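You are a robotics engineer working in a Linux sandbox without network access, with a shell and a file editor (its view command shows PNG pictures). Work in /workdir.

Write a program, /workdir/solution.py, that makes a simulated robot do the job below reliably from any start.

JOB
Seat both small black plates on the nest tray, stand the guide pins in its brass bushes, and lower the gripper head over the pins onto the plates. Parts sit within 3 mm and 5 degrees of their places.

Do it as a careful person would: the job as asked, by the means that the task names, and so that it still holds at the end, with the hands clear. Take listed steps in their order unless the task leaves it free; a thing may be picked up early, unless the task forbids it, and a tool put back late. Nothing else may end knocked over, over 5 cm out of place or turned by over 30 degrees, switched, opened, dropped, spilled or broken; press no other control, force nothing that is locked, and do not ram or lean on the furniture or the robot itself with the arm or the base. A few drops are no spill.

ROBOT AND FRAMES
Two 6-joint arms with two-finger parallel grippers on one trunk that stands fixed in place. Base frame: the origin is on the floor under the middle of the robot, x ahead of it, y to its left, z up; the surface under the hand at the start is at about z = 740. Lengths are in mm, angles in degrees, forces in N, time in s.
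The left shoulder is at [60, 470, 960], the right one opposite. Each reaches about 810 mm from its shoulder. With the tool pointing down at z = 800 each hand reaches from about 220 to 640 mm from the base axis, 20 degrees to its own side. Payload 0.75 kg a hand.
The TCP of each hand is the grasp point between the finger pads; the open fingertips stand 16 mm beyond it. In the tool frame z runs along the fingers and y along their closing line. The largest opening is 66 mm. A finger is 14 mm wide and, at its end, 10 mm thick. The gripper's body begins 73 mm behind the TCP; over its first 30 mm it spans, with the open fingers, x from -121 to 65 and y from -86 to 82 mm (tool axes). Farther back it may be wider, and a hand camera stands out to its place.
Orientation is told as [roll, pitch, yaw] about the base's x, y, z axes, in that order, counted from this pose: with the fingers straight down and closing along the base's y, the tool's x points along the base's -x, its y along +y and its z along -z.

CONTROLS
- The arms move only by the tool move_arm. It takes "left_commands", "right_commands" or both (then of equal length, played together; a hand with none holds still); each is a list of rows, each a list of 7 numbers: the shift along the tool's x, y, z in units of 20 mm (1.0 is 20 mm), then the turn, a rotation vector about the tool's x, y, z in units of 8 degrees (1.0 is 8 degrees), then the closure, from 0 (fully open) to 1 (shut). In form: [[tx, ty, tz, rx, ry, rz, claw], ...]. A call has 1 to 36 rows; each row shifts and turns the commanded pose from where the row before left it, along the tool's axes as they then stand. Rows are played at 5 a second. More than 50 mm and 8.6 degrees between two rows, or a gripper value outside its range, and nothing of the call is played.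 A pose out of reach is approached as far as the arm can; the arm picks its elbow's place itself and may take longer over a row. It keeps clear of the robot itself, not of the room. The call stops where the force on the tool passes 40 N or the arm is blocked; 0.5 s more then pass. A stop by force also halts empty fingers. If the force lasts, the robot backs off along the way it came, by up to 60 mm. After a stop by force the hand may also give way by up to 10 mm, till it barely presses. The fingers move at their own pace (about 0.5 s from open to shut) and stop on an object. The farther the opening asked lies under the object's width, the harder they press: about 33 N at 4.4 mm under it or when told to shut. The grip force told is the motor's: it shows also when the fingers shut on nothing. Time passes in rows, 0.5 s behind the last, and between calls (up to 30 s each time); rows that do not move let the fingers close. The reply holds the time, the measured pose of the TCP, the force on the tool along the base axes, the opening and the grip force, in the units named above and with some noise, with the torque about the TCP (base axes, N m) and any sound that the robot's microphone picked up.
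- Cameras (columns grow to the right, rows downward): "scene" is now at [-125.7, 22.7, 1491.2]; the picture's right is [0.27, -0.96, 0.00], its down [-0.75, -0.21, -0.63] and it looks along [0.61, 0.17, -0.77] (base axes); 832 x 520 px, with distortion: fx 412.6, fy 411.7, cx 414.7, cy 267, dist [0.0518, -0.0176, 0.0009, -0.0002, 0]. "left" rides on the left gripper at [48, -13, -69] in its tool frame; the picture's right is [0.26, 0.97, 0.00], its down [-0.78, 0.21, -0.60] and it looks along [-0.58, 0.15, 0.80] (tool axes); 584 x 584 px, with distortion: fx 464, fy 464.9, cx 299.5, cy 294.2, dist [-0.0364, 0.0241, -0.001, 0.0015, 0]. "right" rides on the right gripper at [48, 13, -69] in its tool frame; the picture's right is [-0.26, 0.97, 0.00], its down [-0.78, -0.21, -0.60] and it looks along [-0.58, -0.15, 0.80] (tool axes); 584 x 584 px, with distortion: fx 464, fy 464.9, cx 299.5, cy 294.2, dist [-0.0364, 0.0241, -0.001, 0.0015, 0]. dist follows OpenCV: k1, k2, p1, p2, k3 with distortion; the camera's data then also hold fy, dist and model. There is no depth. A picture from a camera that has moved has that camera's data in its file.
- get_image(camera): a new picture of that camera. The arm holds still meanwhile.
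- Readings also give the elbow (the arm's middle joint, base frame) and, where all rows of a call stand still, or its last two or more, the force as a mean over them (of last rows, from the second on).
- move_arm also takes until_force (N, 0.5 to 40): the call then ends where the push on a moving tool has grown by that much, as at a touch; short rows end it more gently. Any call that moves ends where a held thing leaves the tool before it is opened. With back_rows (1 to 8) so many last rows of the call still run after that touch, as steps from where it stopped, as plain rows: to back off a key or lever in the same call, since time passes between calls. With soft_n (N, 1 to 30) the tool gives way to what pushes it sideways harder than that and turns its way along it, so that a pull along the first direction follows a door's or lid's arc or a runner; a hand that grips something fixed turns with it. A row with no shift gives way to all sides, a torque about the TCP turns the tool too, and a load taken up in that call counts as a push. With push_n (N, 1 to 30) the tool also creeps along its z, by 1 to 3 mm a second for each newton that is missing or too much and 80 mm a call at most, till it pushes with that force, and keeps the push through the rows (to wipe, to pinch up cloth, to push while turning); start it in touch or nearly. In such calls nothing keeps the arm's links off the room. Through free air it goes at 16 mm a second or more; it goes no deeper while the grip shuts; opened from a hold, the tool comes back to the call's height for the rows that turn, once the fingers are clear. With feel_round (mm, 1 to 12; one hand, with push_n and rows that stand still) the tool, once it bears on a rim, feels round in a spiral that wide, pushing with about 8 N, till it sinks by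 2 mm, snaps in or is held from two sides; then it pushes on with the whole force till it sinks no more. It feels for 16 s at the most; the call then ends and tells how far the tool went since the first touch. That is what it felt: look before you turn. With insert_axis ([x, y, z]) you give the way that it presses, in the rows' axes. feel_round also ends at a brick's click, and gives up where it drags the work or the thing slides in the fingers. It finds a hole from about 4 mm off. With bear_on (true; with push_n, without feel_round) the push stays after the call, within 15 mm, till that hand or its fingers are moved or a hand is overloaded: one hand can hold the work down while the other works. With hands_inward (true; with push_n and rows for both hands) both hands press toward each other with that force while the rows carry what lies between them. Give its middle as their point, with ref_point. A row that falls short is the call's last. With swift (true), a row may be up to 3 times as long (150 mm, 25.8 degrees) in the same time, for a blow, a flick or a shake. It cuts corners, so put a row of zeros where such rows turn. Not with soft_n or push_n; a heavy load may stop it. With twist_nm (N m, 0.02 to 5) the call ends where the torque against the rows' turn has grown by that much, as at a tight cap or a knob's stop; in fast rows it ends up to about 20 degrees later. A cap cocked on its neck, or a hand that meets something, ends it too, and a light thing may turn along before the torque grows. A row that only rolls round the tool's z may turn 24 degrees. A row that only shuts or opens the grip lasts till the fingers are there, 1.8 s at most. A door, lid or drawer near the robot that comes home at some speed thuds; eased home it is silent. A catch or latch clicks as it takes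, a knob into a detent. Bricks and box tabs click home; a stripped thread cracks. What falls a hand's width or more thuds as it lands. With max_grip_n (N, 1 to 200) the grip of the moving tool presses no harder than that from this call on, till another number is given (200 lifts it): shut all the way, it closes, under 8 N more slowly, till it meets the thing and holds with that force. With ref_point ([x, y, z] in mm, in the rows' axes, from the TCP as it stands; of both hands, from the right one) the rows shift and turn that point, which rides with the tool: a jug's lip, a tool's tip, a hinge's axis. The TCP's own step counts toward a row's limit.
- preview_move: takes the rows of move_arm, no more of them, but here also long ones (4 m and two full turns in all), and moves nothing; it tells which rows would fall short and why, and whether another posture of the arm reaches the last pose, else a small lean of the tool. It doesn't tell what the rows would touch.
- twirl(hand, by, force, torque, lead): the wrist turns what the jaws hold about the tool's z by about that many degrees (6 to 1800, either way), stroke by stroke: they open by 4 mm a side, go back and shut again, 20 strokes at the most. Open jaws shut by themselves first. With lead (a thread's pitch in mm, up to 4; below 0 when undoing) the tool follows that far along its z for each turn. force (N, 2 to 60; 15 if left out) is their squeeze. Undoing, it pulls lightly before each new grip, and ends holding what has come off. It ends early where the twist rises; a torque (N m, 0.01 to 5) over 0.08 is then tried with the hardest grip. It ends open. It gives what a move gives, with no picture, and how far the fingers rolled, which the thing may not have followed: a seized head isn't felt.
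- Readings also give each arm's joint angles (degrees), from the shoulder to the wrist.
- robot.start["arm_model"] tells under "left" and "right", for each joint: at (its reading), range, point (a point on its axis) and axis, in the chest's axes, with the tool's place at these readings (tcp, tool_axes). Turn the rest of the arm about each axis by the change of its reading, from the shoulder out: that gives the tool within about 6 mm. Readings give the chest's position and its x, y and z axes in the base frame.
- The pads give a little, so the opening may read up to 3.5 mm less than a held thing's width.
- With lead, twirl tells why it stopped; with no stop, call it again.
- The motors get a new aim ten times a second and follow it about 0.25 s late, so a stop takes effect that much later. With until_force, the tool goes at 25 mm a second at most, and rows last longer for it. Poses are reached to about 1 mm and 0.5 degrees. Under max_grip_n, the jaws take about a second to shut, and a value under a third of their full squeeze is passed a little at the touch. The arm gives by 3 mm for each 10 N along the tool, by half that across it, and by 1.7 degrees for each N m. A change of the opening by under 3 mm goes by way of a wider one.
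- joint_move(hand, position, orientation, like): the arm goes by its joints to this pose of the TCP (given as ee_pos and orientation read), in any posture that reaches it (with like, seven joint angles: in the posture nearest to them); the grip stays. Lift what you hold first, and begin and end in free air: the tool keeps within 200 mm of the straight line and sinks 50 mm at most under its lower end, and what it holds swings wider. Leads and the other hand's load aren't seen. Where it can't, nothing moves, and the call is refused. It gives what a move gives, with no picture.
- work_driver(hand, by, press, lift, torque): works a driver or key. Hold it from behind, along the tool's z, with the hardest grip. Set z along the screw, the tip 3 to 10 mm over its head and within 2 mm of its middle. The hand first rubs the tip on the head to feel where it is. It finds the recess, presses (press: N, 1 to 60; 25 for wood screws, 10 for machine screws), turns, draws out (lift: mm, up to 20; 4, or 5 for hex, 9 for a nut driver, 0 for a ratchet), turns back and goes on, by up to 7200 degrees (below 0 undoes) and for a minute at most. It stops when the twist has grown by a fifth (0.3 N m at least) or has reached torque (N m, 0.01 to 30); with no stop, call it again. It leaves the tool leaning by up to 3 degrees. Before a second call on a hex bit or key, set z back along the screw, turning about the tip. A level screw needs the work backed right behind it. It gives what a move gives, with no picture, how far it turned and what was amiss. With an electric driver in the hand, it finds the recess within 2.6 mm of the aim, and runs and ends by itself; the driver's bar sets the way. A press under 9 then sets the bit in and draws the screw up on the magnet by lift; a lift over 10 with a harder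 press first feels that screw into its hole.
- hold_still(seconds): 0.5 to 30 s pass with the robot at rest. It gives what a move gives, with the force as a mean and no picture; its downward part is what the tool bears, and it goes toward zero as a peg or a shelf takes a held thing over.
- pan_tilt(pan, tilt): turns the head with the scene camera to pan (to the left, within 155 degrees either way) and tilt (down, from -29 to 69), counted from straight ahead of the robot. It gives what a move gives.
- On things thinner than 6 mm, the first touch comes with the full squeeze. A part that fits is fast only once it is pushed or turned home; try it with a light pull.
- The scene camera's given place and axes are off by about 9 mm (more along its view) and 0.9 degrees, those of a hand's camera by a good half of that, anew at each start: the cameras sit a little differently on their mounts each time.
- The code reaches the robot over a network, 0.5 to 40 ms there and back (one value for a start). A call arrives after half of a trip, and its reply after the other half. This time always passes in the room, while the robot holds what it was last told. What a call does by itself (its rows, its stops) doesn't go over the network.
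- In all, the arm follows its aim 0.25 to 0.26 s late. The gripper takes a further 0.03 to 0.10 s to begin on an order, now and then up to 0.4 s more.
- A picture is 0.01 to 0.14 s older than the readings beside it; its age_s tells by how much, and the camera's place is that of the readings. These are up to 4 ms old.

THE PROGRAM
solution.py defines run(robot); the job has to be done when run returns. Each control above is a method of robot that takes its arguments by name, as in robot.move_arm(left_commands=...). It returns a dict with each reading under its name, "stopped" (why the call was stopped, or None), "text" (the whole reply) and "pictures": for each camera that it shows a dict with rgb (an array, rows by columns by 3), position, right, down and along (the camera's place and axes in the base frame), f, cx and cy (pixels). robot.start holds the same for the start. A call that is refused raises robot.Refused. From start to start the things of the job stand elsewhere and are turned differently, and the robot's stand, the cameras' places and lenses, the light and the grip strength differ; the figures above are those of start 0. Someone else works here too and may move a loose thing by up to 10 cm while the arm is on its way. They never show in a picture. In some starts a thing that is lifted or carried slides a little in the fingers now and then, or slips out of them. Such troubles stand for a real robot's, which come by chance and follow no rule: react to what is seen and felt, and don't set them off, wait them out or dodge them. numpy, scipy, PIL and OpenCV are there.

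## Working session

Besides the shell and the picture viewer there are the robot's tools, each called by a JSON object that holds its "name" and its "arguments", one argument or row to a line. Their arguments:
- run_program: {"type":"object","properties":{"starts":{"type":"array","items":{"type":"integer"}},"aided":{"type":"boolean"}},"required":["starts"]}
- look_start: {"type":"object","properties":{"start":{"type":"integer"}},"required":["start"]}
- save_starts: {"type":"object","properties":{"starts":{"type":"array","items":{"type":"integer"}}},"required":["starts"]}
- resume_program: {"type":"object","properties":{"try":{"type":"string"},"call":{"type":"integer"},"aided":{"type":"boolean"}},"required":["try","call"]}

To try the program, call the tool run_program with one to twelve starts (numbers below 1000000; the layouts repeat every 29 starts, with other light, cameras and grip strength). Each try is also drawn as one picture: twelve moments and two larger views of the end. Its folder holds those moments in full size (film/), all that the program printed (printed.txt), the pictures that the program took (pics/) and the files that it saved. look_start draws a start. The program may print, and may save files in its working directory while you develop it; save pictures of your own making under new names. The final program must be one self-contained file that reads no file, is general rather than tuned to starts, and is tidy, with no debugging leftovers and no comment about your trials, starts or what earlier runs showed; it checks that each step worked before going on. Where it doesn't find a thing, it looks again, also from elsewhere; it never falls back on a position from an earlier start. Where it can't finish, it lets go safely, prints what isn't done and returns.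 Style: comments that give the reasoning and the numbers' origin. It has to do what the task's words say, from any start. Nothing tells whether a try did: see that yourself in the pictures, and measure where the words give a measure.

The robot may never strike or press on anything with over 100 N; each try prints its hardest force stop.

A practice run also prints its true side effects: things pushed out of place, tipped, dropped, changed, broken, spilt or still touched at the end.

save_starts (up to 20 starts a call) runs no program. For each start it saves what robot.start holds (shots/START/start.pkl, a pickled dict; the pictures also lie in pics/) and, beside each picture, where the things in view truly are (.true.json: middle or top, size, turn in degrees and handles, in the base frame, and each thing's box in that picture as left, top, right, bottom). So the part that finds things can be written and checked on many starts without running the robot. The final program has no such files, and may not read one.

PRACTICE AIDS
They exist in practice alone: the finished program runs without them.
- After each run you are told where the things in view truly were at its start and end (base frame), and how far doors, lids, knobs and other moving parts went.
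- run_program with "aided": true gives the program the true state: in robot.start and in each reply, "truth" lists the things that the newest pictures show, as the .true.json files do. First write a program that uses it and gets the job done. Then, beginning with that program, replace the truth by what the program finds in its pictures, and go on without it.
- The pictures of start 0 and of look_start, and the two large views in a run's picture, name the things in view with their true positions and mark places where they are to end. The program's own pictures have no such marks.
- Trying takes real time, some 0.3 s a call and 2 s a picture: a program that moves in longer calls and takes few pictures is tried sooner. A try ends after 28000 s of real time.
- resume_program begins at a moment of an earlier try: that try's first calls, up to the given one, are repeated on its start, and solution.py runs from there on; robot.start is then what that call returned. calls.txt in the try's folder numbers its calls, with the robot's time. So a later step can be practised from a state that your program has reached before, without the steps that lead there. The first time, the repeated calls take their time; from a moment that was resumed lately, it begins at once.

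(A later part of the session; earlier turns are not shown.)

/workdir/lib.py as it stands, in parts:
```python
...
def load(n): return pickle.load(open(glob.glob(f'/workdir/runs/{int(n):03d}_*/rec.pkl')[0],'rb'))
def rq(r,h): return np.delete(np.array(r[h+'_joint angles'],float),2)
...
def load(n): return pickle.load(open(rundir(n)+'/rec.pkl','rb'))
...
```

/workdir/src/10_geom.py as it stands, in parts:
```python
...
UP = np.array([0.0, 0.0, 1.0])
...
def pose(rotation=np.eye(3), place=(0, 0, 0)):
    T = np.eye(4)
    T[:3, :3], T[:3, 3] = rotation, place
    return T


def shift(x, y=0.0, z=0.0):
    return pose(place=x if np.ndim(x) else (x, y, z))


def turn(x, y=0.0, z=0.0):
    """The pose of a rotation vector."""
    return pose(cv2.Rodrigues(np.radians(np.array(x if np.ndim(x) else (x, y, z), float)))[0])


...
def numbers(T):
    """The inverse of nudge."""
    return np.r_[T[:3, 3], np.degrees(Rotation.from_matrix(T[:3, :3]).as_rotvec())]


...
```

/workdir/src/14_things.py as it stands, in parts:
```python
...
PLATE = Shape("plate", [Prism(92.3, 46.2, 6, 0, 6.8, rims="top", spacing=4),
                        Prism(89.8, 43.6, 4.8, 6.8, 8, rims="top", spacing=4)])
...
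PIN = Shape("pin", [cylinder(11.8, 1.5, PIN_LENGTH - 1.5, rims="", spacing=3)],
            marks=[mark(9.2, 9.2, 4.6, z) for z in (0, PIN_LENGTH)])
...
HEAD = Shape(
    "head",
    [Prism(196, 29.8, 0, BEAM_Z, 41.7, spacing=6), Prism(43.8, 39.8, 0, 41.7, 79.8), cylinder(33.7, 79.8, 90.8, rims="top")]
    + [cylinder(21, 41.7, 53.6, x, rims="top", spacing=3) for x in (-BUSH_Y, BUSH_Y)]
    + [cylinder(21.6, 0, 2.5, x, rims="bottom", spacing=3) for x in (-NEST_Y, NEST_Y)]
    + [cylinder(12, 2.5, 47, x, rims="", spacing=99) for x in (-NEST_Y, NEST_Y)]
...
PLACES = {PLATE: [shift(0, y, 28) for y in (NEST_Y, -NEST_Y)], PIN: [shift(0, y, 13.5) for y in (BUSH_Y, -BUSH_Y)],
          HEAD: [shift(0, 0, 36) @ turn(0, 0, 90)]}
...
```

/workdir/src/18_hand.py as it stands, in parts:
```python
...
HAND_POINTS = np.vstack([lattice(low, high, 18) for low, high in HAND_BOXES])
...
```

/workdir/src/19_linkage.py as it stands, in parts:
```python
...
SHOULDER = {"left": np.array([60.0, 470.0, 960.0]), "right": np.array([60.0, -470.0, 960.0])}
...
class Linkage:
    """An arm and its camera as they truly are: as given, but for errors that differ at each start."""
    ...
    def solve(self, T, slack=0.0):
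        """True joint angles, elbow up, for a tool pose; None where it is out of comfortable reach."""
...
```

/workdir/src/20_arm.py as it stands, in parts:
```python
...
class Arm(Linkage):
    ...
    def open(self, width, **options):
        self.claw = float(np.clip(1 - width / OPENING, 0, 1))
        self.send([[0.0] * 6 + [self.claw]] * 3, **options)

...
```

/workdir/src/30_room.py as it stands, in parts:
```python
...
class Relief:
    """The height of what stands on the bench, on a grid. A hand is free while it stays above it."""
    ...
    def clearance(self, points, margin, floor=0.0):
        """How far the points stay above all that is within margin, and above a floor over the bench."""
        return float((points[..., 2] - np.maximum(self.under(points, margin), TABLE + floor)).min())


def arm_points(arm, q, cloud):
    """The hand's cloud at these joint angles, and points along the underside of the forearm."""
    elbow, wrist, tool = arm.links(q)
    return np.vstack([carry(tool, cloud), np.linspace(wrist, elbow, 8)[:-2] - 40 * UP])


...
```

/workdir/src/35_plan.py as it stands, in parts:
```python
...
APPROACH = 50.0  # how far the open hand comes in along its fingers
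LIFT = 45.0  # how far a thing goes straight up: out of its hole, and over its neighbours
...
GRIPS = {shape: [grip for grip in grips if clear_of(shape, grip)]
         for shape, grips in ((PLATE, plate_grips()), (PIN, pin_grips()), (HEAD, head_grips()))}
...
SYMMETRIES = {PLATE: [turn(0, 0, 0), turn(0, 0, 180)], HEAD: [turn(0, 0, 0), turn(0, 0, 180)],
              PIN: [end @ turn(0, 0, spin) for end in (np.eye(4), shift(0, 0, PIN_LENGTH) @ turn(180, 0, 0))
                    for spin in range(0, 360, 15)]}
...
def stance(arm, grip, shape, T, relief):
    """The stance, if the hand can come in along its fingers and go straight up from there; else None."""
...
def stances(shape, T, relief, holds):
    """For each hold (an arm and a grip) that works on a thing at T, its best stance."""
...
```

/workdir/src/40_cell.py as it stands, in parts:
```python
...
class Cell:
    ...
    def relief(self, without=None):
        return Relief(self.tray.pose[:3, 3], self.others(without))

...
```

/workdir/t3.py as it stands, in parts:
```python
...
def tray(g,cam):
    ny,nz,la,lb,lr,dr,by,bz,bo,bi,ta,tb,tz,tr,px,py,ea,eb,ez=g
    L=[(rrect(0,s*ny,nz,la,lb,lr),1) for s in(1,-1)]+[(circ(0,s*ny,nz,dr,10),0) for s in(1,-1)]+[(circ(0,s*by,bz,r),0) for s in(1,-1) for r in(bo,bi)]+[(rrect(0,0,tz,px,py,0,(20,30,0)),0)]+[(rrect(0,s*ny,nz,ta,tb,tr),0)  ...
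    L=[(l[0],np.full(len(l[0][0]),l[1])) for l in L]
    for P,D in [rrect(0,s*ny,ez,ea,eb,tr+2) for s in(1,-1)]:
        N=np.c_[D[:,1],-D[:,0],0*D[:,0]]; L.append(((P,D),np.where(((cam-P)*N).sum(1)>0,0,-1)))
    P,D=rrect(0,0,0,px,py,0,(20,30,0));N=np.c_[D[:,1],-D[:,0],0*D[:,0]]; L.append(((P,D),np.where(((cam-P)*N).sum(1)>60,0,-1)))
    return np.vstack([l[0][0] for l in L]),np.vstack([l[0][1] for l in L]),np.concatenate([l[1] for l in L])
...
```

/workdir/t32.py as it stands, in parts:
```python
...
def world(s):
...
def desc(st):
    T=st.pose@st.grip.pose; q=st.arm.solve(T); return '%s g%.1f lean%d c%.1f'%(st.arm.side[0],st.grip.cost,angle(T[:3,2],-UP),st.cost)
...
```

```bash
cd /workdir && cat src/50_job.py src/dev_rec.py exp_first.py lib.py ev.py t32.py t33.py t15.py
```

```text
# ---------------------------------------------------------------- picking up and putting down

# How far over its place a part is lined up: just clear of the boss, the bush or the pins' tops.
ENTRY = {PLATE: 7.0, PIN: 25.0, HEAD: 42.0}
# How far the fingertips reach past the top of a thing in its grip, and a little more.
OVERLAP = {PLATE: 14.0, PIN: 38.0, HEAD: 38.0}
FAIR_SCORE = {PLATE: 0.7, PIN: 0.45, HEAD: 0.6}


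class Job(Cell):
    """Brings the parts to their places."""

    def pick(self, thing, stance):
        arm, shape = stance.arm, thing.shape
        arm.open(stance.opening)
        self.travel(arm, stance.pose @ stance.grip.pose @ shift(0, 0, -APPROACH))
        # Seen from here, the thing's pose also makes up for what is left of the arm's error in this posture.
        view = self.picture(arm)
        seen = refine(Thing(shape, stance.pose), [view], (16, 8, 4, 2), (3, 3, 1.5, 1.5, 1.5, 3), self.others(thing))
        keep('hover', view, [seen]); note('hover', shape.name, seen.score, seen.support, 'moved', seen.middle - thing.middle, truth(shape.name, seen.middle))  # DEV
        if seen.score < FAIR_SCORE[shape]:
            raise Mishap("the %s is no longer where it was" % shape.name)
        tool = seen.pose @ stance.grip.pose
        near = tool @ shift(0, 0, -OVERLAP[shape])
        arm.line(near)
        arm.settle(near, tolerance=1.2, tries=4)
        arm.line(tool, step=8)
        arm.settle(tool, tolerance=1.0, tries=3)
        note('down', arm.miss(arm.q, tool, (0, 0, 0)) / MISS_WEIGHTS, arm.force)  # DEV
        if gap(arm.tool, tool)[0] > 4.5:
            raise Mishap("the fingers met something beside the %s" % shape.name)
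        arm.open(0)
        note('shut', arm.width, arm.force)  # DEV
        if not -4 < arm.width - stance.grip.width < 2.5:
            arm.open(stance.opening)
            raise Mishap("the fingers missed the %s" % shape.name)
        self.things.remove(thing)
        arm.load, arm.holding = Thing(shape, inverse(arm.tool) @ seen.pose), arm.width
        arm.lift(arm.tool[2, 3] + LIFT)
        self.check_load(arm)

    def check_load(self, arm):
        """Measure how the load lies in the fingers, as it may have slid. Returns the view."""
        view = self.picture(arm)
        if arm.width < arm.holding - 4:
            raise Mishap("the %s slipped out of the fingers" % arm.load.shape.name)
        own = view.at(arm.mount)
        own.uncover()
        hand = [Thing(fingers(arm.width)[0], np.eye(4))]
        seen = refine(arm.load, [own], (24, 12, 6, 3), (4, 0.8, 4, 1, 5, 1), hand)
        keep('held', own, [seen]); note('held', seen.score, seen.support, numbers(seen.pose @ inverse(arm.load.pose)), seen.doubt, carry(arm.tool, seen.middle), truth(seen.shape.name, carry(arm.tool, seen.middle)))  # DEV
        arm.load = seen
        return view

    def put(self, stance, entry):
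        arm, shape = stance.arm, stance.arm.load.shape
        self.travel(arm, shift((entry + 12) * UP) @ stance.pose @ inverse(arm.load.pose))
        for attempt in range(5):
            view = self.check_load(arm)
            held = Thing(shape, arm.tool @ arm.load.pose)
            tray = refine(self.tray, [view], (12, 6, 3, 2), (1.5, 1.5, 1.5, 0.3, 0.3, 0.3), self.things + [held])
            keep('tray', view, [tray, held]); note('tray', tray.score, tray.support, numbers(inverse(self.tray.pose) @ tray.pose), tray.doubt)  # DEV
            goal = tray.pose @ inverse(self.tray.pose) @ stance.pose
            goal = dev_offset(shape, attempt) @ goal  # DEV
            tool, point = goal @ inverse(arm.load.pose), arm.load.pose[:3, 3]
            arm.line(shift(entry * UP) @ tool)
            arm.settle(shift(entry * UP) @ tool, point)
            note('near', arm.miss(arm.q, tool, point) / MISS_WEIGHTS, arm.force)  # DEV
            left = entry
            for _ in range(3):
                arm.line(shift(-3 * UP) @ tool, step=4, until_force=10)
                before, left = left, (carry(arm.tool, point) - goal[:3, 3])[2]
                note('down', arm.miss(arm.q, tool, point) / MISS_WEIGHTS, arm.force)  # DEV
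                if left < 1.2 or before - left < 1:
                    break
            if left < 1.8:
                break
            arm.lift(tool[2, 3] + entry + 12)
        arm.open(stance.opening)
        arm.load = None
        arm.line(arm.tool @ shift(0, 0, -APPROACH), step=10)
        view = self.picture(arm)
        seen = refine(Thing(shape, goal), [view], (16, 8, 4, 2), (2, 2, 3, 1.5, 1.5, 3), self.things)
        keep('after', view, [seen]); note('after', seen.score, seen.support, numbers(inverse(goal) @ seen.pose), truth(shape.name, seen.middle))  # DEV
        self.things.append(Thing(shape, stance.pose))


# ---- DEV ONLY
import pickle as _pickle, time as _time, traceback as _tb
np.set_printoptions(suppress=True,precision=1,linewidth=170)
_R=[None]; _EV=[]; _CELL=[]
_init=Cell.__init__
def _i(s,*a): _init(s,*a); _CELL.append(s)
Cell.__init__=_i
def note(*a):
    with open('log.txt','a') as f: print('[%d]'%(len(_R[0].log)-1 if _R[0] else 0),*[('%.2f'%x if isinstance(x,(float,np.floating)) else x) for x in a],file=f)
def keep(tag,view,things):
    "remember a view with the things fitted in it"
    _EV.append((tag,len(_R[0].log)-1,view.rgb,view.focal,view.centre,view.clear,view.camera,[(t.shape.name,t.pose) for t in things]))
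def truth(name,near):
    for n,k,r in _R[0].log[::-1]:
        if 'truth' in r and (n=='get_image'):
            c=[t for t in r['truth'] if name in t['name'] and t['name']!='pin block' and 'centre' in t]
            if not c: return None
            t=min(c,key=lambda t:np.linalg.norm(np.array(t['centre'])-near)); return t['centre'],t['yaw'],t['tilt']
class Rec:
    def __init__(s,robot): s.r=robot; s.start=robot.start; s.Refused=robot.Refused; s.log=[('start',{},robot.start)]
    def __getattr__(s,n):
        def f(**k):
            r=getattr(s.r,n)(**k); s.log.append((n,k,r))
            if r.get('stopped'): note('STOPPED',r['stopped'][11:75])
            return r
        return f
_run=run
def run(robot):
    r=_R[0]=Rec(robot)
    try: _run(r)
    except Exception: note('CRASH',_tb.format_exc()); print('CRASH',_tb.format_exc()[-150:])
    if _CELL and _CELL[0].tray: _pickle.dump((_CELL[0].tray.pose,{s:a.errors for s,a in _CELL[0].arms.items()}),open('cal.pkl','wb'))
    _pickle.dump(r.log,open('rec.pkl','wb')); _pickle.dump(_EV,open('ev.pkl','wb'))
    print('calls',len(r.log),'pics',sum(l[0]=='get_image' for l in r.log),'cpu',round(_time.process_time()))

def dev_offset(shape,attempt): return np.eye(4)
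def run(robot):
    cell=Job(robot)
    for s,a in cell.arms.items(): a.swing(a.solve(PARKED[s]))
    cell.find_tray(); views=cell.calibrate(); cell.survey(views)
    note('tray',numbers(cell.tray.pose))
    for shape,places in PLACES.items():
        for thing,place in zip(cell.of(shape),places):
            cost,a,b,done=plan(thing,cell.tray.pose@place,cell.arms.values(),cell.relief(thing),cell.tray.pose[:3,3])
            note('PLAN',shape.name,a.arm.side,cost,done,'lean',angle((a.pose@a.grip.pose)[:3,2],-UP),a.opening,b.opening)
            cell.pick(thing,a); cell.put(b,ENTRY[shape])
    for s,a in cell.arms.items(): cell.travel(a,PARKED[s])
import glob,pickle,sys
for _f in sorted(glob.glob('/workdir/src/[0-9]*.py')): exec(compile(open(_f).read(),_f,'exec'))
np.set_printoptions(suppress=True,precision=2,linewidth=190)
def load(n): return pickle.load(open(glob.glob(f'/workdir/runs/{int(n):03d}_*/rec.pkl')[0],'rb'))
def rq(r,h): return np.delete(np.array(r[h+'_joint angles'],float),2)
def grid(T,cols,out='/workdir/v/a.png'):
    H=max(t.shape[0] for t in T);W=max(t.shape[1] for t in T)
    T=[np.pad(t,((0,H-t.shape[0]),(0,W-t.shape[1]),(0,0))) for t in T]
    while len(T)%cols: T.append(T[0]*0)
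    cv2.imwrite(out,np.vstack([np.hstack(T[i:i+cols]) for i in range(0,len(T),cols)]))
def pics(n):
    "list of (camera, shot, last reply, truth)"
    out=[];L=load(n);last=L[0][2]
    for name,k,r in L[1:]:
        if name=='get_image': out.append((k['camera'],r['pictures'][k['camera']],last,r.get('truth')))
        elif 'left_ee_pos' in r: last=r
    return out
def given(shot): return pose(Rotation.from_matrix(np.array([shot['right'],shot['down'],shot['along']]).T).as_matrix(),shot['position'])
def draw(view,things,s=1.5,crop=None,mask=False,others=True):
    im=view.rgb[...,::-1].copy()
    if mask: im[view.clear==0,2]=120
    im=cv2.resize(im,None,fx=s,fy=s,interpolation=cv2.INTER_CUBIC); A=[]
    for t in things:
        P,uv,n,off,cl=view.match(t.shape,inverse(view.camera)@t.pose,2.0,[o for o in things if o is not t] if others else ()); A+=list(uv); off=np.where(cl>0,abs(off),9).min(1)
        for p,o in zip(uv,off): cv2.circle(im,tuple(np.round(((p+.5)*s-.5)*16).astype(int)),int(12+s*3),(0,0,255) if abs(o)<1 else (255,255,0),-1,cv2.LINE_AA,4)
    if crop and len(A):
        a=np.maximum(np.min(A,0)-crop,0)*s;b=(np.max(A,0)+crop)*s; im=im[int(a[1]):int(b[1]),int(a[0]):int(b[0])]
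    return im
import os
def rundir(n):
    n=str(n); return glob.glob('/workdir/runs/%03d_start%s'%(int(n.split('.')[0]),n.split('.')[1] if '.' in n else '*'))[0]
def load(n): return pickle.load(open(rundir(n)+'/rec.pkl','rb'))
class Fake:
    def __init__(s,start): s.start=start
def views_of(n,cell):
    V=[]; tr={}
    for t in load(n)[0][2].get('truth',[]): tr[(t['name'],tuple(t['centre']))]=t
    for cam,shot,r,truth in pics(n):
        for t in truth or []: tr[(t['name'],tuple(t['centre']))]=t
        if cam=='scene': cell.scene=View(shot,given(shot)); continue
        v=View(shot,np.eye(4)); v.arm=cell.arms[cam]; v.reading=rq(r,cam); v.width=r[cam+'_gripper_width']; V.append(cell.aim(v))
    return V,list(tr.values())
def survey(n):
    "cell with the run's calibration, its hand views, truth"
    L=load(n); cell=Cell(Fake(L[0][2])); tp,A=pickle.load(open(rundir(n)+'/cal.pkl','rb')); cell.tray=Thing(TRAY,tp)
    for s,a in cell.arms.items(): a.tune(A[s])
    return (cell,*views_of(n,cell))
def savecal(cell,f='cal.pkl'): pickle.dump((cell.tray.pose,{s:a.errors for s,a in cell.arms.items()}),open(f,'wb'))
SETS=['12.0']+['13.%d'%s for s in(1,9,10,12,13,20,23,24,26)]
# ev.py run cols scale idx...  : fitted things drawn into the kept views
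from lib import *
SH={s.name:s for s in(TRAY,PLATE,PIN,BLOCK,HEAD,STAND,REST,CASE)}
def events(n):
    out=[]
    for tag,call,rgb,focal,centre,clear,camera,th in pickle.load(open(rundir(n)+'/ev.pkl','rb')):
        v=View.__new__(View); v.rgb,v.focal,v.centre,v.clear,v.camera=rgb,focal,centre,clear,camera; v.size=np.array(rgb.shape[1::-1]); v.smooth=cv2.GaussianBlur(rgb.astype('f4'),(0,0),.7)
        out.append((tag,call,v,[Thing(SH[a],b) for a,b in th]))
    return out
if __name__=='__main__':
    E=events(sys.argv[1])
    if len(sys.argv)<3: print([(i,e[0],e[1]) for i,e in enumerate(E)]); sys.exit()
    T=[]
    for a in sys.argv[4:]:
        bare=a.endswith('b'); a=a.rstrip('b')
        for tag,call,v,th in ([E[int(a)]] if a[0]!='c' else [e for e in E if e[1]==int(a[1:])][-1:]):
            im=draw(v,[] if bare else th,float(sys.argv[3])); cv2.putText(im,'%s %d'%(tag,call),(3,14),0,.5,(0,255,255),1); T.append(im)
    grid(T,int(sys.argv[2]))
from t26 import *
import time
TR=pickle.load(open('truth.pkl','rb'))
print({s.name:len(g) for s,g in GRIPS.items()})
def world(s):
    tr=list(TR[s].values()); TH=true_things(tr); tray=[t for t in TH if t.shape is TRAY][0]; TH.remove(tray)
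    for t in tr:
        if t['name'] in('small black plate','gripper head') and t['tilt'] not in(0,90) and not any(np.linalg.norm(o.middle-t['centre'])<5 for o in TH):
            S,dy=SH[t['name']]; C=[]
            for ax in((1,0),(-1,0),(0,1),(0,-1)):
                T=shift(np.array(t['centre']))@turn(0,0,t['yaw']+dy)@turn(*(np.array(ax)*t['tilt']),0)@shift(-S.middle); o=Thing(S,T)
                R=Relief(tray.pose[:3,3],TH+[tray],0); C.append((abs(np.ptp(o.corners[:,2])-np.ptp(t['foot_top_z']))+abs(R.clearance(carry(T,S.cloud),0))+max(0,-R.clearance(carry(T,S.cloud),0)),o))
            TH.append(min(C,key=lambda c:c[0])[1])
    b=[t for t in TH if t.shape is BLOCK][0]; TH+=[Thing(PIN,b.pose@shift(x,0,5)) for x in(-25,25)]
    return tray,TH
def desc(st):
    T=st.pose@st.grip.pose; q=st.arm.solve(T); return '%s g%.1f lean%d c%.1f'%(st.arm.side[0],st.grip.cost,angle(T[:3,2],-UP),st.cost)
if __name__=='__main__':
  arms=[Linkage(s) for s in SHOULDER]
  for s in map(int,sys.argv[1:] or range(29)):
    tray,TH=world(s); out=str(s); t0=time.time()
    for S,goals in((PLATE,[shift(0,y,28) for y in(32,-32)]),(PIN,[shift(0,y,5) for y in(84,-84)]),(HEAD,[shift(0,0,36)@turn(0,0,90)])):
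        for t,g in zip([t for t in TH if t.shape is S],goals):
            out+=' |'+S.name[:2]
            for k in range(3):
                try: c,pick,put,done=plan(t,tray.pose@g,arms,Relief(tray.pose[:3,3],[o for o in TH+[tray] if o is not t],0),tray.pose[:3,3])
                except GiveUp as e: out+=' FAIL '+str(e)[-14:]; break
                out+=' %s%.0f'%(pick.arm.side[0],c)+('' if done else str(put.pose[:2,3].astype(int)))+('' if c<8 else '(%.0f+%.0f+%.0f)'%(pick.grip.cost,pick.cost,put.cost)); t.pose=put.pose
                if done: break
    print(out,round(time.time()-t0),flush=True)
from lib import *
L=load(sys.argv[1])
for i in range(int(sys.argv[2]),min(int(sys.argv[3])+1,len(L))):
    n,k,r=L[i]
    if n=='get_image': print(i,n,k); continue
    s='left' if 'left_commands' in k or (n!='move_arm' and len(sys.argv)<5) else 'right'
    rows=np.array(k.get(s+'_commands',[[0]*7]))
    print(i,n,s[0],len(rows),(rows[:,:6].sum(0)*[20,20,20,8,8,8]).round(1),'c%.2f'%rows[-1,6],{a:b for a,b in k.items() if 'commands' not in a},'->',r[s+'_ee_pos'],rq(r,s),r[s+'_force'],r[s+'_gripper_width'],r['stopped'] or '')
from lib import *
import json
TR={}
for s in range(40):
    D={}
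    for f in glob.glob(f'shots/{s}/pics/*.true.json'):
        j=json.load(open(f)); j=j if isinstance(j,list) else j['things']
        for t in j:
            if 'size' in t: D[(t['name'],tuple(t['centre']))]=t
    TR.setdefault(s%29,{}).update(D)
pickle.dump(TR,open('truth.pkl','wb'))
for s,D in TR.items():
    c=[np.array(t['centre']) for t in D.values() if t['name']=='nest tray'][0]
    out=f'{s} tray {c[0]:.0f},{c[1]:.0f}'
    for n,a in(('small black plate','P'),('gripper head','H'),('pin block','B'),('ribbed rest','R'),('parking stand','S'),('case','C')):
        out+=' '+a+''.join('(%d,%d'%tuple((t['centre']-c)[:2])+(',%d y%d t%d'%(t['centre'][2]-740,t['yaw']%180,t['tilt']) if a in'PH' else ' y%d'%(t['yaw']%180) if a=='B' else '')+')' for t in D.values() if t['name']==n)
    print(out)
```

View /workdir/start0/pics/000_scene.png

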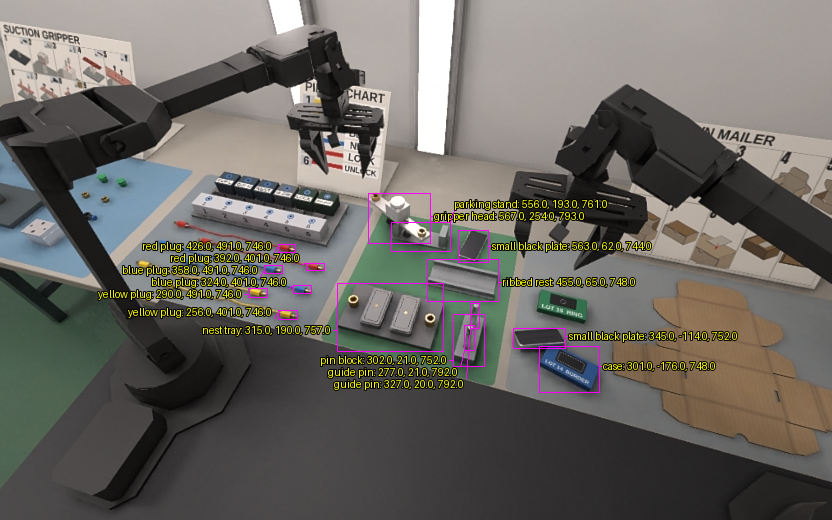

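```bash
cd /workdir && python3 t15.py; cat t26.py; ls runs
```

```text
0 tray 315,190 P(248,-128,4 y81 t0)(30,-304,12 y21 t22) H(252,64,53 y59 t0) B(-13,-169 y89) R(140,-125) S(241,3) C(-14,-366)(125,-345)
1 tray 315,140 P(125,37,4 y159 t0)(184,-203,18 y18 t2)(185,-203,18 y18 t2) H(300,18,53 y90 t0)(300,19,53 y90 t0) B(-6,-162 y109) R(152,-176) S(274,-38) C(5,-345)
2 tray 365,240 P(163,-79,20 y79 t0)(153,-258,4 y119 t0) H(227,47,49 y163 t4) B(16,-146 y94) R(156,-119) S(177,57) C(149,-361)(245,-290)
3 tray 365,190 P(145,-41,12 y1 t10)(139,-281,12 y67 t10) H(241,-92,53 y102 t0) B(-3,-158 y101) R(134,-136) S(233,-38) C(119,-387)
4 tray 315,140 P(138,54,4 y52 t0)(253,-133,4 y74 t0) H(313,20,45 y85 t0) B(23,-220 y100) R(140,-125) S(240,5) C(5,-345)(125,-345)
5 tray 315,240 P(152,-13,6 y69 t5)(115,-241,4 y96 t0) H(348,-37,49 y113 t6) B(-3,-179 y82) R(154,-123) S(276,-31) C(5,-345)(125,-345)
6 tray 365,90 P(-22,-299,13 y0 t11)(165,-250,4 y102 t0) H(170,97,45 y68 t0) B(-14,-171 y95) R(140,-125) S(240,5) C(-28,-379)(125,-345)
7 tray 315,40 P(221,-175,13 y70 t11)(64,-270,12 y14 t10)(221,-174,13 y70 t11)(64,-269,12 y14 t10) H(150,75,45 y99 t0) B(24,-160 y95) R(152,-130)(152,-129) S(240,5) C(72,-365)(-32,-306)(73,-365)
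8 tray 365,190 P(135,-225,15 y153 t15)(134,24,4 y137 t0) H(321,18,45 y78 t0) B(-31,-165 y65) R(122,-148) S(240,5) C(5,-345)(125,-345)
9 tray 365,190 P(144,-1,20 y86 t0)(155,-110,15 y9 t19) H(345,-58,20 y23 t90) B(13,-206 y104) R(141,-40) S C(5,-345)(125,-345)
10 tray 365,90 P(107,-141,14 y4 t24)(225,-189,4 y105 t0) H(331,111,20 y154 t90) B(-26,-154 y73) R(145,-97) S(238,5) C(5,-345)(125,-345)
11 tray 315,190 P(241,-149,4 y152 t0)(123,-222,12 y59 t20) H(163,131,20 y32 t90) B(-9,-206 y70) R(131,-121) S(240,5) C(5,-345)(125,-345)
12 tray 365,190 P(101,39,17 y175 t3)(-34,-276,13 y39 t11) H(317,35,48 y123 t5) B(-22,-170 y69) R(130,-19) S(257,51) C(-10,-351)
13 tray 315,140 P(129,-55,12 y83 t22)(210,-197,12 y156 t22) H(323,-5,49 y151 t5) B(-11,-177 y99) R(141,-151) S(249,-23) C(5,-345)(125,-345)
14 tray 315,240 P(143,-274,12 y147 t10)(156,55,4 y32 t0) H(350,-28,45 y107 t0) B(9,-165 y99) R(140,-125) S C(114,-364)(227,-324)
15 tray 365,190 P(144,-106,20 y90 t0)(199,-173,15 y100 t13) H(196,64,49 y168 t5) B(31,-195 y91) R(144,-146) S(241,38) C(5,-345)(125,-345)
16 tray 365,90 P(222,-198,4 y9 t0)(-31,-315,12 y29 t22) H(167,81,49 y149 t5) B(-23,-154 y76) R(140,-125) S(207,40) C(-58,-390)(125,-345)
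17 tray 315,140 P(148,21,4 y146 t0)(119,-245,4 y54 t0) H(345,19,45 y57 t0) B(17,-153 y89) R(140,-125) S(240,5) C(5,-345)
18 tray 315,140 P(131,-152,19 y142 t4)(110,-260,4 y89 t0) H(349,-16,45 y86 t0) B(0,-171 y121) R(148,-116) S C(5,-345)(104,-342)
19 tray 365,90 P(137,3,4 y137 t0)(128,-300,12 y50 t22) H(255,-159,45 y69 t0) B(-17,-189 y97) R(140,-125) S(240,5) C(5,-345)(111,-378)
20 tray 315,140 P(193,-276,13 y146 t12)(129,9,12 y112 t22) H(309,-66,49 y26 t5) B(9,-219 y66) R(123,-95) S(254,-35) C(5,-345)(184,-361)
21 tray 315,90 P(140,1,4 y62 t0)(97,-308,12 y7 t11) H(310,-171,45 y5 t0) B(15,-154 y91) R(140,-125) S(240,5) C(5,-345)(143,-389)
22 tray 415,140 P(129,-22,20 y102 t0)(58,-245,4 y81 t0) H(261,16,53 y63 t0) B(12,-164 y81) R(138,-14) S C(5,-345)(125,-345)
23 tray 315,240 P(269,-137,4 y21 t0)(-5,-275,12 y122 t22) H(205,-250,45 y5 t0) B(25,-172 y82) R(140,-125) S(240,5) C(2,-348)(125,-345)
24 tray 315,140 P(210,-135,20 y23 t0)(-13,-263,13 y11 t11) H(247,17,20 y58 t90) B(-1,-159 y66) R(184,-153) S(145,76) C(10,-341)(125,-345)
25 tray 315,140 P(137,-82,20 y91 t0)(230,-196,4 y16 t0) H(81,-250,45 y5 t0) B(27,-151 y92) R(137,-122) S(240,5) C(5,-345)(125,-345)
26 tray 315,40 P(269,-138,4 y81 t0)(108,-252,4 y108 t0) H(125,28,20 y126 t90) B(-2,-165 y88) R(140,-125) S(223,13) C(5,-345)(125,-345)
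27 tray 315,90 P(127,29,4 y15 t0)(64,-262,4 y0 t0) H(317,53,45 y37 t0) B(11,-163 y95) R(140,-125) S(240,5) C(5,-345)(125,-345)
28 tray 365,90 P(120,-12,6 y161 t2)(175,-133,16 y157 t19) H(343,107,20 y147 t90) B(-25,-218 y127) R(132,-131) S(240,5) C(5,-345)
from fitshape import *
SH={'small black plate':(PLATE,90),'pin block':(BLOCK,90),'parking stand':(STAND,0),'ribbed rest':(REST,0),'gripper head':(HEAD,0),'nest tray':(TRAY,90),'case':(CASE,0)}
def true_things(tr,cell=None):
    out=[]
    for t in tr:
        if t['name'] in SH and t['tilt'] in(0,90) and not any(np.linalg.norm(o.middle-t['centre'])<5 for o in out):
            S,dy=SH[t['name']]; T=shift(np.array(t['centre']))@turn(0,0,t['yaw']+dy)@turn(t['tilt'],0,0)@shift(-S.middle)
            if t['tilt']==0: T[2,3]=t['foot_top_z'][0]
            if cell: tt=get(tr,'nest tray')[0]['centre']; T=cell.tray.pose@shift(-tt[0],-tt[1],-740)@T
            out.append(Thing(S,T))
    return out
if __name__=='__main__':
  OUT={}
  for n in ['14.25','14.26']+SETS:
    cell,V,tr=survey(n); TH=true_things(tr,cell); S=[]
    for i,v in enumerate(V):
        for k,t in enumerate(TH):
            if t.shape is CASE or v.shows(v.project(t.corners)).mean()<.6 or np.linalg.norm(v.camera[:3,3]-t.middle)>430: continue
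            oth=[o for o in TH if o is not t]; f=refine(t,[v],(16,8,4,2),(5,5,5,1.5,1.5,1.5),oth)
            if f.score>.72 and f.support>70:
                _,C=fit(t.shape,[v],lambda x:[inverse(v.camera@nudge(x))@f.pose],(20,20,20,5,5,5),(2,),oth); S.append((i,v.arm.side,v.reading,k,inverse(f.pose)@v.camera,C))
    OUT[n]=([(t.shape.name,t.pose,t.shape.middle) for t in TH],S,{s:a.errors for s,a in cell.arms.items()}); print(n,len(S))
  pickle.dump(OUT,open('ba.pkl','wb'))
003_start11
004_start0
005_start0
006_start0
007_start9
008_start9
009_start0
010_start0
011_start0
012_start0
013_start1
013_start10
013_start12
013_start13
013_start20
013_start23
013_start24
013_start26
013_start9
014_start25
014_start26
015_start4
016_start4
017_start4
018_start4
019_start4
020_start4
021_start21
021_start4
021_start5
022_start17
022_start4
```

```bash
cd /workdir && python3 - <<'E'
import re
s=open('t32.py').read()
s=s.replace("TH+[tray],0)","TH+[tray])").replace("if o is not t],0)","if o is not t])")
s=s.replace("for S,goals in((PLATE,[shift(0,y,28) for y in(32,-32)]),(PIN,[shift(0,y,5) for y in(84,-84)]),(HEAD,[shift(0,0,36)@turn(0,0,90)])):","for S,goals in PLACES.items():")
open('t32.py','w').write(s)
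E
time python3 t32.py
```

```text
{'plate': 126, 'pin': 13, 'head': 24}
0 |pl l1 |pl l3 |pi l0 |pi l0 |he l0 8
1 |pl l0 |pl l2 |pi l0 |pi l0 |he l3 9
2 |pl l0 |pl r8[365   0](1+0+0) l1 |pi l0 |pi l0 |he l0 19
3 |pl l0 |pl r8[305 -90](0+0+0) l1 |pi l0 |pi l0 |he l6 16
4 |pl l0 |pl l3 |pi l1 |pi r0 |he l4 6
5 |pl l0 |pl l1 |pi l0 |pi l0 |he l5 7
6 |pl FAIL e to its place |pl r1 |pi l1 |pi r0 |he l0 7
7 |pl r1 |pl r1 |pi l1 |pi r0 |he l0 8
8 |pl l0 |pl r8[305 -90] l1 |pi l0 |pi l0 |he l8(2+7+0) 11
9 |pl l0 |pl l1 |pi l0 |pi l0 |he FAIL  where it lies 5
10 |pl FAIL e to its place |pl l3 |pi l0 |pi r0 |he FAIL  where it lies 6
11 |pl r15[525  30](5+1+2) l2 |pl FAIL e to its place |pi l0 |pi l0 |he FAIL d to its place 11
12 |pl l0 |pl l2 |pi l0 |pi l0 |he FAIL  where it lies 7
13 |pl l2 |pl FAIL e to its place |pi l0 |pi l0 |he l7 5
14 |pl l0 |pl r8[375   0] l1 |pi l0 |pi l0 |he l5 11
15 |pl l0 |pl FAIL  where it lies |pi l0 |pi l0 |he l0 4
16 |pl FAIL  where it lies |pl r3 |pi l0 |pi r0 |he l0 6
17 |pl l0 |pl FAIL e to its place |pi l0 |pi l0 |he l7 7
18 |pl FAIL e to its place |pl FAIL e to its place |pi l0 |pi l0 |he l8 6
19 |pl l0 |pl r3 |pi l1 |pi r0 |he r10(3+6+1) 5
20 |pl FAIL e to its place |pl l2 |pi l0 |pi r0 |he l8 10
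21 |pl l0 |pl r1 |pi l0 |pi r0 |he r9(3+5+1) 8
22 |pl l0 |pl r9[ 355 -120](0+0+0) l2 |pi l0 |pi l1 |he l10(2+7+0) 9
23 |pl l1 |pl l3 |pi l0 |pi l0 |he l6 7
24 |pl l1 |pl l2 |pi l0 |pi l0 |he l16[585 180](3+3+2) l1 9
25 |pl l0 |pl l8(7+1+1) |pi l0 |pi l0 |he r5 7
26 |pl r2 |pl r1 |pi l1 |pi r0 |he l14[405 180](3+2+2) l0 8
27 |pl l0 |pl r1 |pi l0 |pi r0 |he FAIL  where it lies 8
28 |pl l0 |pl r4 |pi l2 |pi r0 |he FAIL  where it lies 7
real	4m15.839s
user	4m7.574s
sys	0m1.280s
```

```bash
cd /workdir && cat > t35.py <<'E'
# why stances fail: t35.py layout shape idx
from t32 import *
from collections import Counter
def why(arm,grip,shape,T,relief):
    tool=T@grip.pose
    if tool[2,2]>-.3: return 'flat'
    path=[]
    for i,at in enumerate((tool, tool @ shift(0, 0, -APPROACH), shift(LIFT * UP) @ tool, shift(2 * LIFT * UP) @ tool)):
        path.append(arm.solve(at))
        if path[-1] is None: return 'reach%d'%i
        if np.abs(path[-1] - path[0]).max() > 50: return 'swing'
    body = min(relief.clearance(arm_points(arm, q, HAND_POINTS), 8) for q in path[:2])
    if body<5: return 'body'
    return 'ok' if stance(arm,grip,shape,T,relief) else 'fingers'
if __name__=='__main__':
  arms=[Linkage(s) for s in SHOULDER]
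  for a in sys.argv[1:]:
    s,n,i=a.split('.'); tray,TH=world(int(s)); S={'p':PLATE,'i':PIN,'h':HEAD}[n]; t=[t for t in TH if t.shape is S][int(i)]
    R=Relief(tray.pose[:3,3],[o for o in TH+[tray] if o is not t]); print(a,t.middle,numbers(t.pose)[3:],'tray',tray.middle)
    for arm in arms:
        print('  ',arm.side,'d=%.0f'%np.linalg.norm((t.middle-SHOULDER[arm.side])[:2]),'pick',dict(Counter(why(arm,g,S,t.pose@m,R) for g in GRIPS[S] for m in SYMMETRIES[S])),'put',dict(Counter(why(arm,g,S,tray.pose@PLACES[S][int(i)]@m,R) for g in GRIPS[S] for m in SYMMETRIES[S])))
        P=stances(S,t.pose,R,[(arm,g) for g in GRIPS[S]]); print('     ',[desc(x) for x in sorted(P.values(),key=lambda x:x.cost+x.grip.cost)[:4]])
E
python3 t35.py 6.p.0 10.p.0 11.p.0 11.p.1 13.p.1 15.p.1 16.p.0 17.p.1 18.p.0 18.p.1 20.p.0 25.p.1
```

```text
{'plate': 126, 'pin': 13, 'head': 24}
6.p.0 [ 530. -160.  744.] [  -0.   -0. -168.] tray [365.  90. 757.]
   left d=786 pick {'reach0': 252} put {'ok': 174, 'body': 68, 'reach0': 2, 'reach1': 8}
      []
   right d=563 pick {'ok': 130, 'reach0': 102, 'reach1': 2, 'fingers': 4, 'body': 14} put {'reach0': 252}
      ['r g0.1 lean0 c0.0', 'r g0.4 lean12 c0.0', 'r g0.5 lean0 c0.0', 'r g0.5 lean0 c0.0']
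10.p.0 [590. -99. 744.] [ 0.  0. 15.] tray [365.  90. 757.]
   left d=778 pick {'reach0': 252} put {'ok': 203, 'body': 39, 'reach0': 2, 'reach1': 8}
      []
   right d=647 pick {'reach0': 162, 'fingers': 18, 'ok': 54, 'body': 18} put {'reach0': 252}
      ['r g1.1 lean24 c0.0', 'r g1.1 lean24 c0.2', 'r g1.4 lean24 c0.0', 'r g1.4 lean24 c0.1']
11.p.0 [556.  41. 744.] [ 0.  0. 62.] tray [315. 190. 757.]
   left d=656 pick {'reach0': 252} put {'ok': 181, 'body': 71}
      []
   right d=712 pick {'reach0': 230, 'ok': 8, 'body': 14} put {'reach0': 252}
      ['r g3.1 lean33 c0.8', 'r g3.2 lean34 c1.6', 'r g4.2 lean33 c0.6', 'r g4.7 lean33 c0.6']
11.p.1 [438. -32. 752.] [ -7.19 -25.93 147.04] tray [315. 190. 757.]
   left d=628 pick {'reach0': 176, 'body': 76} put {'ok': 181, 'body': 71}
      []
   right d=579 pick {'fingers': 68, 'body': 112, 'ok': 69, 'reach0': 3} put {'reach0': 252}
      ['r g1.2 lean20 c0.0', 'r g1.5 lean23 c0.0', 'r g1.5 lean23 c0.0', 'r g1.6 lean20 c0.0']
13.p.1 [525. -57. 752.] [ -14.19   21.85 -112.38] tray [315. 140. 757.]
   left d=703 pick {'reach0': 252} put {'ok': 181, 'body': 71}
      []
   right d=622 pick {'reach0': 178, 'fingers': 30, 'ok': 30, 'body': 14} put {'reach0': 221, 'reach3': 6, 'body': 25}
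      ['r g2.2 lean32 c0.6', 'r g2.5 lean32 c0.5', 'r g2.5 lean32 c0.5', 'r g2.2 lean32 c1.0']
15.p.1 [564.  17. 755.] [-1.13 12.97  9.96] tray [365. 190. 757.]
   left d=678 pick {'reach0': 252} put {'ok': 211, 'body': 39, 'reach1': 2}
      []
   right d=701 pick {'reach0': 252} put {'reach0': 252}
      []
16.p.0 [ 587. -108.  744.] [ 0.  0. 99.] tray [365.  90. 757.]
   left d=782 pick {'reach0': 252} put {'ok': 169, 'body': 73, 'reach0': 2, 'reach1': 8}
      []
   right d=639 pick {'reach0': 252} put {'reach0': 252}
      []
17.p.1 [ 434. -105.  744.] [  0.   0. 144.] tray [315. 140. 757.]
   left d=686 pick {'reach0': 205, 'body': 47} put {'ok': 181, 'body': 71}
      []
   right d=523 pick {'ok': 136, 'fingers': 18, 'body': 96, 'reach1': 2} put {'reach0': 221, 'reach3': 6, 'body': 25}
      ['r g0.1 lean0 c0.0', 'r g0.4 lean12 c0.0', 'r g0.4 lean12 c0.0', 'r g0.5 lean0 c0.0']
18.p.0 [ 425. -120.  744.] [ 0.  0. -1.] tray [315. 140. 757.]
   left d=694 pick {'reach0': 252} put {'ok': 181, 'body': 71}
      []
   right d=506 pick {'ok': 39, 'fingers': 101, 'body': 52, 'reach0': 49, 'reach1': 11} put {'reach0': 252}
      ['r g2.9 lean0 c0.5', 'r g2.9 lean0 c0.5', 'r g3.2 lean12 c0.5', 'r g3.2 lean12 c0.5']
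18.p.1 [446. -12. 759.] [   4.47    2.18 -127.94] tray [315. 140. 757.]
   left d=618 pick {'reach0': 252} put {'ok': 181, 'body': 71}
      []
   right d=599 pick {'reach0': 213, 'body': 13, 'ok': 25, 'reach3': 1} put {'reach0': 221, 'reach3': 6, 'body': 25}
      ['r g0.4 lean16 c0.0', 'r g0.5 lean4 c0.2', 'r g0.7 lean16 c0.0', 'r g0.7 lean16 c0.7']
20.p.0 [ 508. -136.  753.] [ -12.98   -6.9  -123.46] tray [315. 140. 757.]
   left d=754 pick {'reach0': 252} put {'ok': 181, 'body': 71}
      []
   right d=559 pick {'reach0': 128, 'fingers': 6, 'ok': 116, 'reach1': 2} put {'reach0': 252}
      ['r g0.4 lean0 c0.0', 'r g0.7 lean0 c0.0', 'r g0.7 lean0 c0.0', 'r g1.1 lean12 c0.0']
25.p.1 [545. -56. 744.] [  0.   0. 106.] tray [315. 140. 757.]
   left d=715 pick {'reach0': 244, 'body': 6, 'ok': 2} put {'ok': 181, 'body': 71}
      ['l g5.5 lean40 c1.6', 'l g6.6 lean40 c1.3']
   right d=638 pick {'reach0': 252} put {'reach0': 221, 'reach3': 6, 'body': 25}
      []
```

```bash
cd /workdir && python3 - <<'E'
from lib import *
L=load('21.4'); m=L[0][2]['arm_model']
for j in m['left']['joints'] if 'joints' in m['left'] else m['left']: print(j)
import glob
# most extreme shoulder readings seen
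for f in glob.glob('runs/01[3-9]*/rec.pkl')+glob.glob('runs/02*/rec.pkl'):
    L=pickle.load(open(f,'rb')); Q=np.array([rq(r,h) for n,k,r in L if 'left_joint angles' in r for h in SHOULDER]); print(f,Q.min(0),Q.max(0))
E
```

```text
at
range
point
axis
slides
tcp
tool_axes
runs/013_start12/rec.pkl [ -11.   -18.5   24.2  -33.    50.1 -140.8] [ 78.2  57.1 125.6  33.3 116.9 150.3]
runs/013_start26/rec.pkl [ -11.5  -21.    22.7  -30.7   53.2 -136.2] [ 82.1  52.2 116.7  30.4 116.  153.6]
runs/014_start25/rec.pkl [ -14.2  -21.2   14.4  -31.3   31.1 -153.2] [ 82.   65.  125.4  35.3 105.2 137.9]
runs/013_start10/rec.pkl [ -11.4  -20.4   26.4  -29.8   52.3 -141.4] [ 74.4  51.2 115.9  31.  118.4 164.8]
runs/016_start4/rec.pkl [ -11.3  -17.2   39.5  -31.4   41.4 -137.5] [ 79.3  64.9 118.5  37.  109.8 145.2]
runs/013_start23/rec.pkl [ -11.   -23.2   12.1  -31.8   51.3 -143.1] [ 77.8  57.6 133.5  41.2 124.5 147.3]
runs/018_start4/rec.pkl [-11.  -17.2  54.9 -16.8  49.5   2.1] [ 32.2  51.5 116.   -1.3  81.8  35.7]
runs/013_start20/rec.pkl [ -12.1  -21.2   28.7  -30.2   50.  -135.5] [ 85.9  55.8 121.   35.4 111.3 135.1]
runs/013_start24/rec.pkl [ -12.3  -16.3   24.   -31.    52.1 -134.5] [ 79.6  59.4 119.4  41.7 110.5 141. ]
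runs/017_start4/rec.pkl [-11.1 -17.3  46.8 -16.8  50.6   2.1] [ 32.3  50.6 116.   -1.3  81.8  35.3]
runs/013_start9/rec.pkl [ -11.2  -18.3   26.6  -31.5   45.7 -155.6] [ 79.1  57.3 126.3  36.  114.  148.3]
runs/015_start4/rec.pkl [ -10.5  -16.2   48.8   -0.2   57.6 -109.6] [ 62.4  35.7 115.8  71.9 116.4  72. ]
runs/014_start26/rec.pkl [ -12.7  -24.3   22.9  -37.8   37.9 -160.3] [ 82.3  63.7 119.   34.5 106.2 152.9]
runs/013_start1/rec.pkl [ -10.8  -19.1   24.9  -30.9   47.4 -141.5] [ 83.8  53.5 124.6  30.9 110.5 137.5]
runs/019_start4/rec.pkl [-11.1 -17.3  39.3 -16.8  50.6   2.1] [ 32.3  54.7 116.   -1.3 105.8  35.5]
runs/013_start13/rec.pkl [ -11.9  -16.5   14.7  -31.1   46.6 -136.3] [ 80.4  63.2 123.7  39.8 109.2 138. ]
runs/022_start17/rec.pkl [ -11.3  -17.4   39.8  -32.    24.4 -151.2] [ 81.2  64.1 125.6  66.7 108.8 151.3]
runs/022_start4/rec.pkl [ -11.4  -17.2   37.8  -31.3   26.9 -132.3] [ 79.5  64.1 118.4  66.  110.3 149.6]
runs/021_start21/rec.pkl [ -11.6  -17.4   32.   -48.5   24.3 -137. ] [ 79.4  60.5 119.1  55.4 107.2 146.4]
runs/021_start5/rec.pkl [ -12.1  -24.3   31.6  -32.1   37.7 -139.1] [ 79.8  60.8 138.3  33.4 118.1 145. ]
runs/020_start4/rec.pkl [-11.1 -17.4  34.6 -16.9  15.9   2.1] [ 32.4  53.9 116.   -1.3  85.3  35.4]
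runs/021_start4/rec.pkl [ -11.3  -17.    39.3  -31.3   41.2 -134.1] [ 79.3  64.9 118.5  37.4 109.8 138.1]
```

```bash
cd /workdir && python3 - <<'E'
from lib import *
L=load('21.4'); m=L[0][2]['arm_model']
print(m['left']['range'],m['left']['slides']); print(m['right']['range'])
E
ls exp_*; sed -n 1,40p exp_lift.py
```

```text
[[-175.0, 175.0], [-104.0, 70.0], [0.0, 0.0], [2.0, 178.0], [-175.0, 175.0], [-105.0, 126.0], [-175.0, 175.0]] [False, False, False, False, False, False, False]
[[-175.0, 175.0], [-104.0, 70.0], [0.0, 0.0], [2.0, 178.0], [-175.0, 175.0], [-105.0, 126.0], [-175.0, 175.0]]
exp_band.py
exp_close.py
exp_data.py
exp_fine.py
exp_first.py
exp_hand.py
exp_lift.py
exp_noise.py
exp_survey.py
exp_touch.py

def run(robot):
    r=robot.hold_still(seconds=.5)
    a=Linkage('left'); Q=lambda:np.delete(robot.log[-1][2]['left_joint angles'],2)
    C=[Q()+(0,-1.6,-1,0,0,0)]
    def st(tag,r):
        print(tag,r['time_s'],r['left_ee_pos'],Q()[1:5],'err',(Q()-C[0])[1:3],r['left_force'],(r['stopped'] or '')[:50])
    st('0',r)
    def mj(d,n=2):
        d=np.array([0,d[0],d[1],0,d[2],0.]); rows=[[*numbers(inverse(a.forward(C[0]+d*i/n))@a.forward(C[0]+d*(i+1)/n))/[20,20,20,8,8,8],1] for i in range(n)]
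        r=robot.move_arm(left_commands=rows+[[0]*6+[1]]*2); C[0]=C[0]+d; st(str(d[[1,2,4]]),r)
        if r['stopped']: C[0]=Q()
    mj((-3,0,0),15); mj((3,0,0),3); mj((-1.8,0,0),3); mj((-1.2,0,0),3); mj((-2,0,0),5)
    mj((0,-15,15),6); mj((10,-5,-5),8)
    for k in range(3):
        for i in range(5): mj((-.8,0,0),4)
        mj((4,0,-15),6)
    st('h',robot.hold_still(seconds=10))
    mj((0,0,70),15)
    for i in range(4): mj((-.8,0,0),4)
    mj((-4,0,0),4)
    mj((-4,0,0),2)
```

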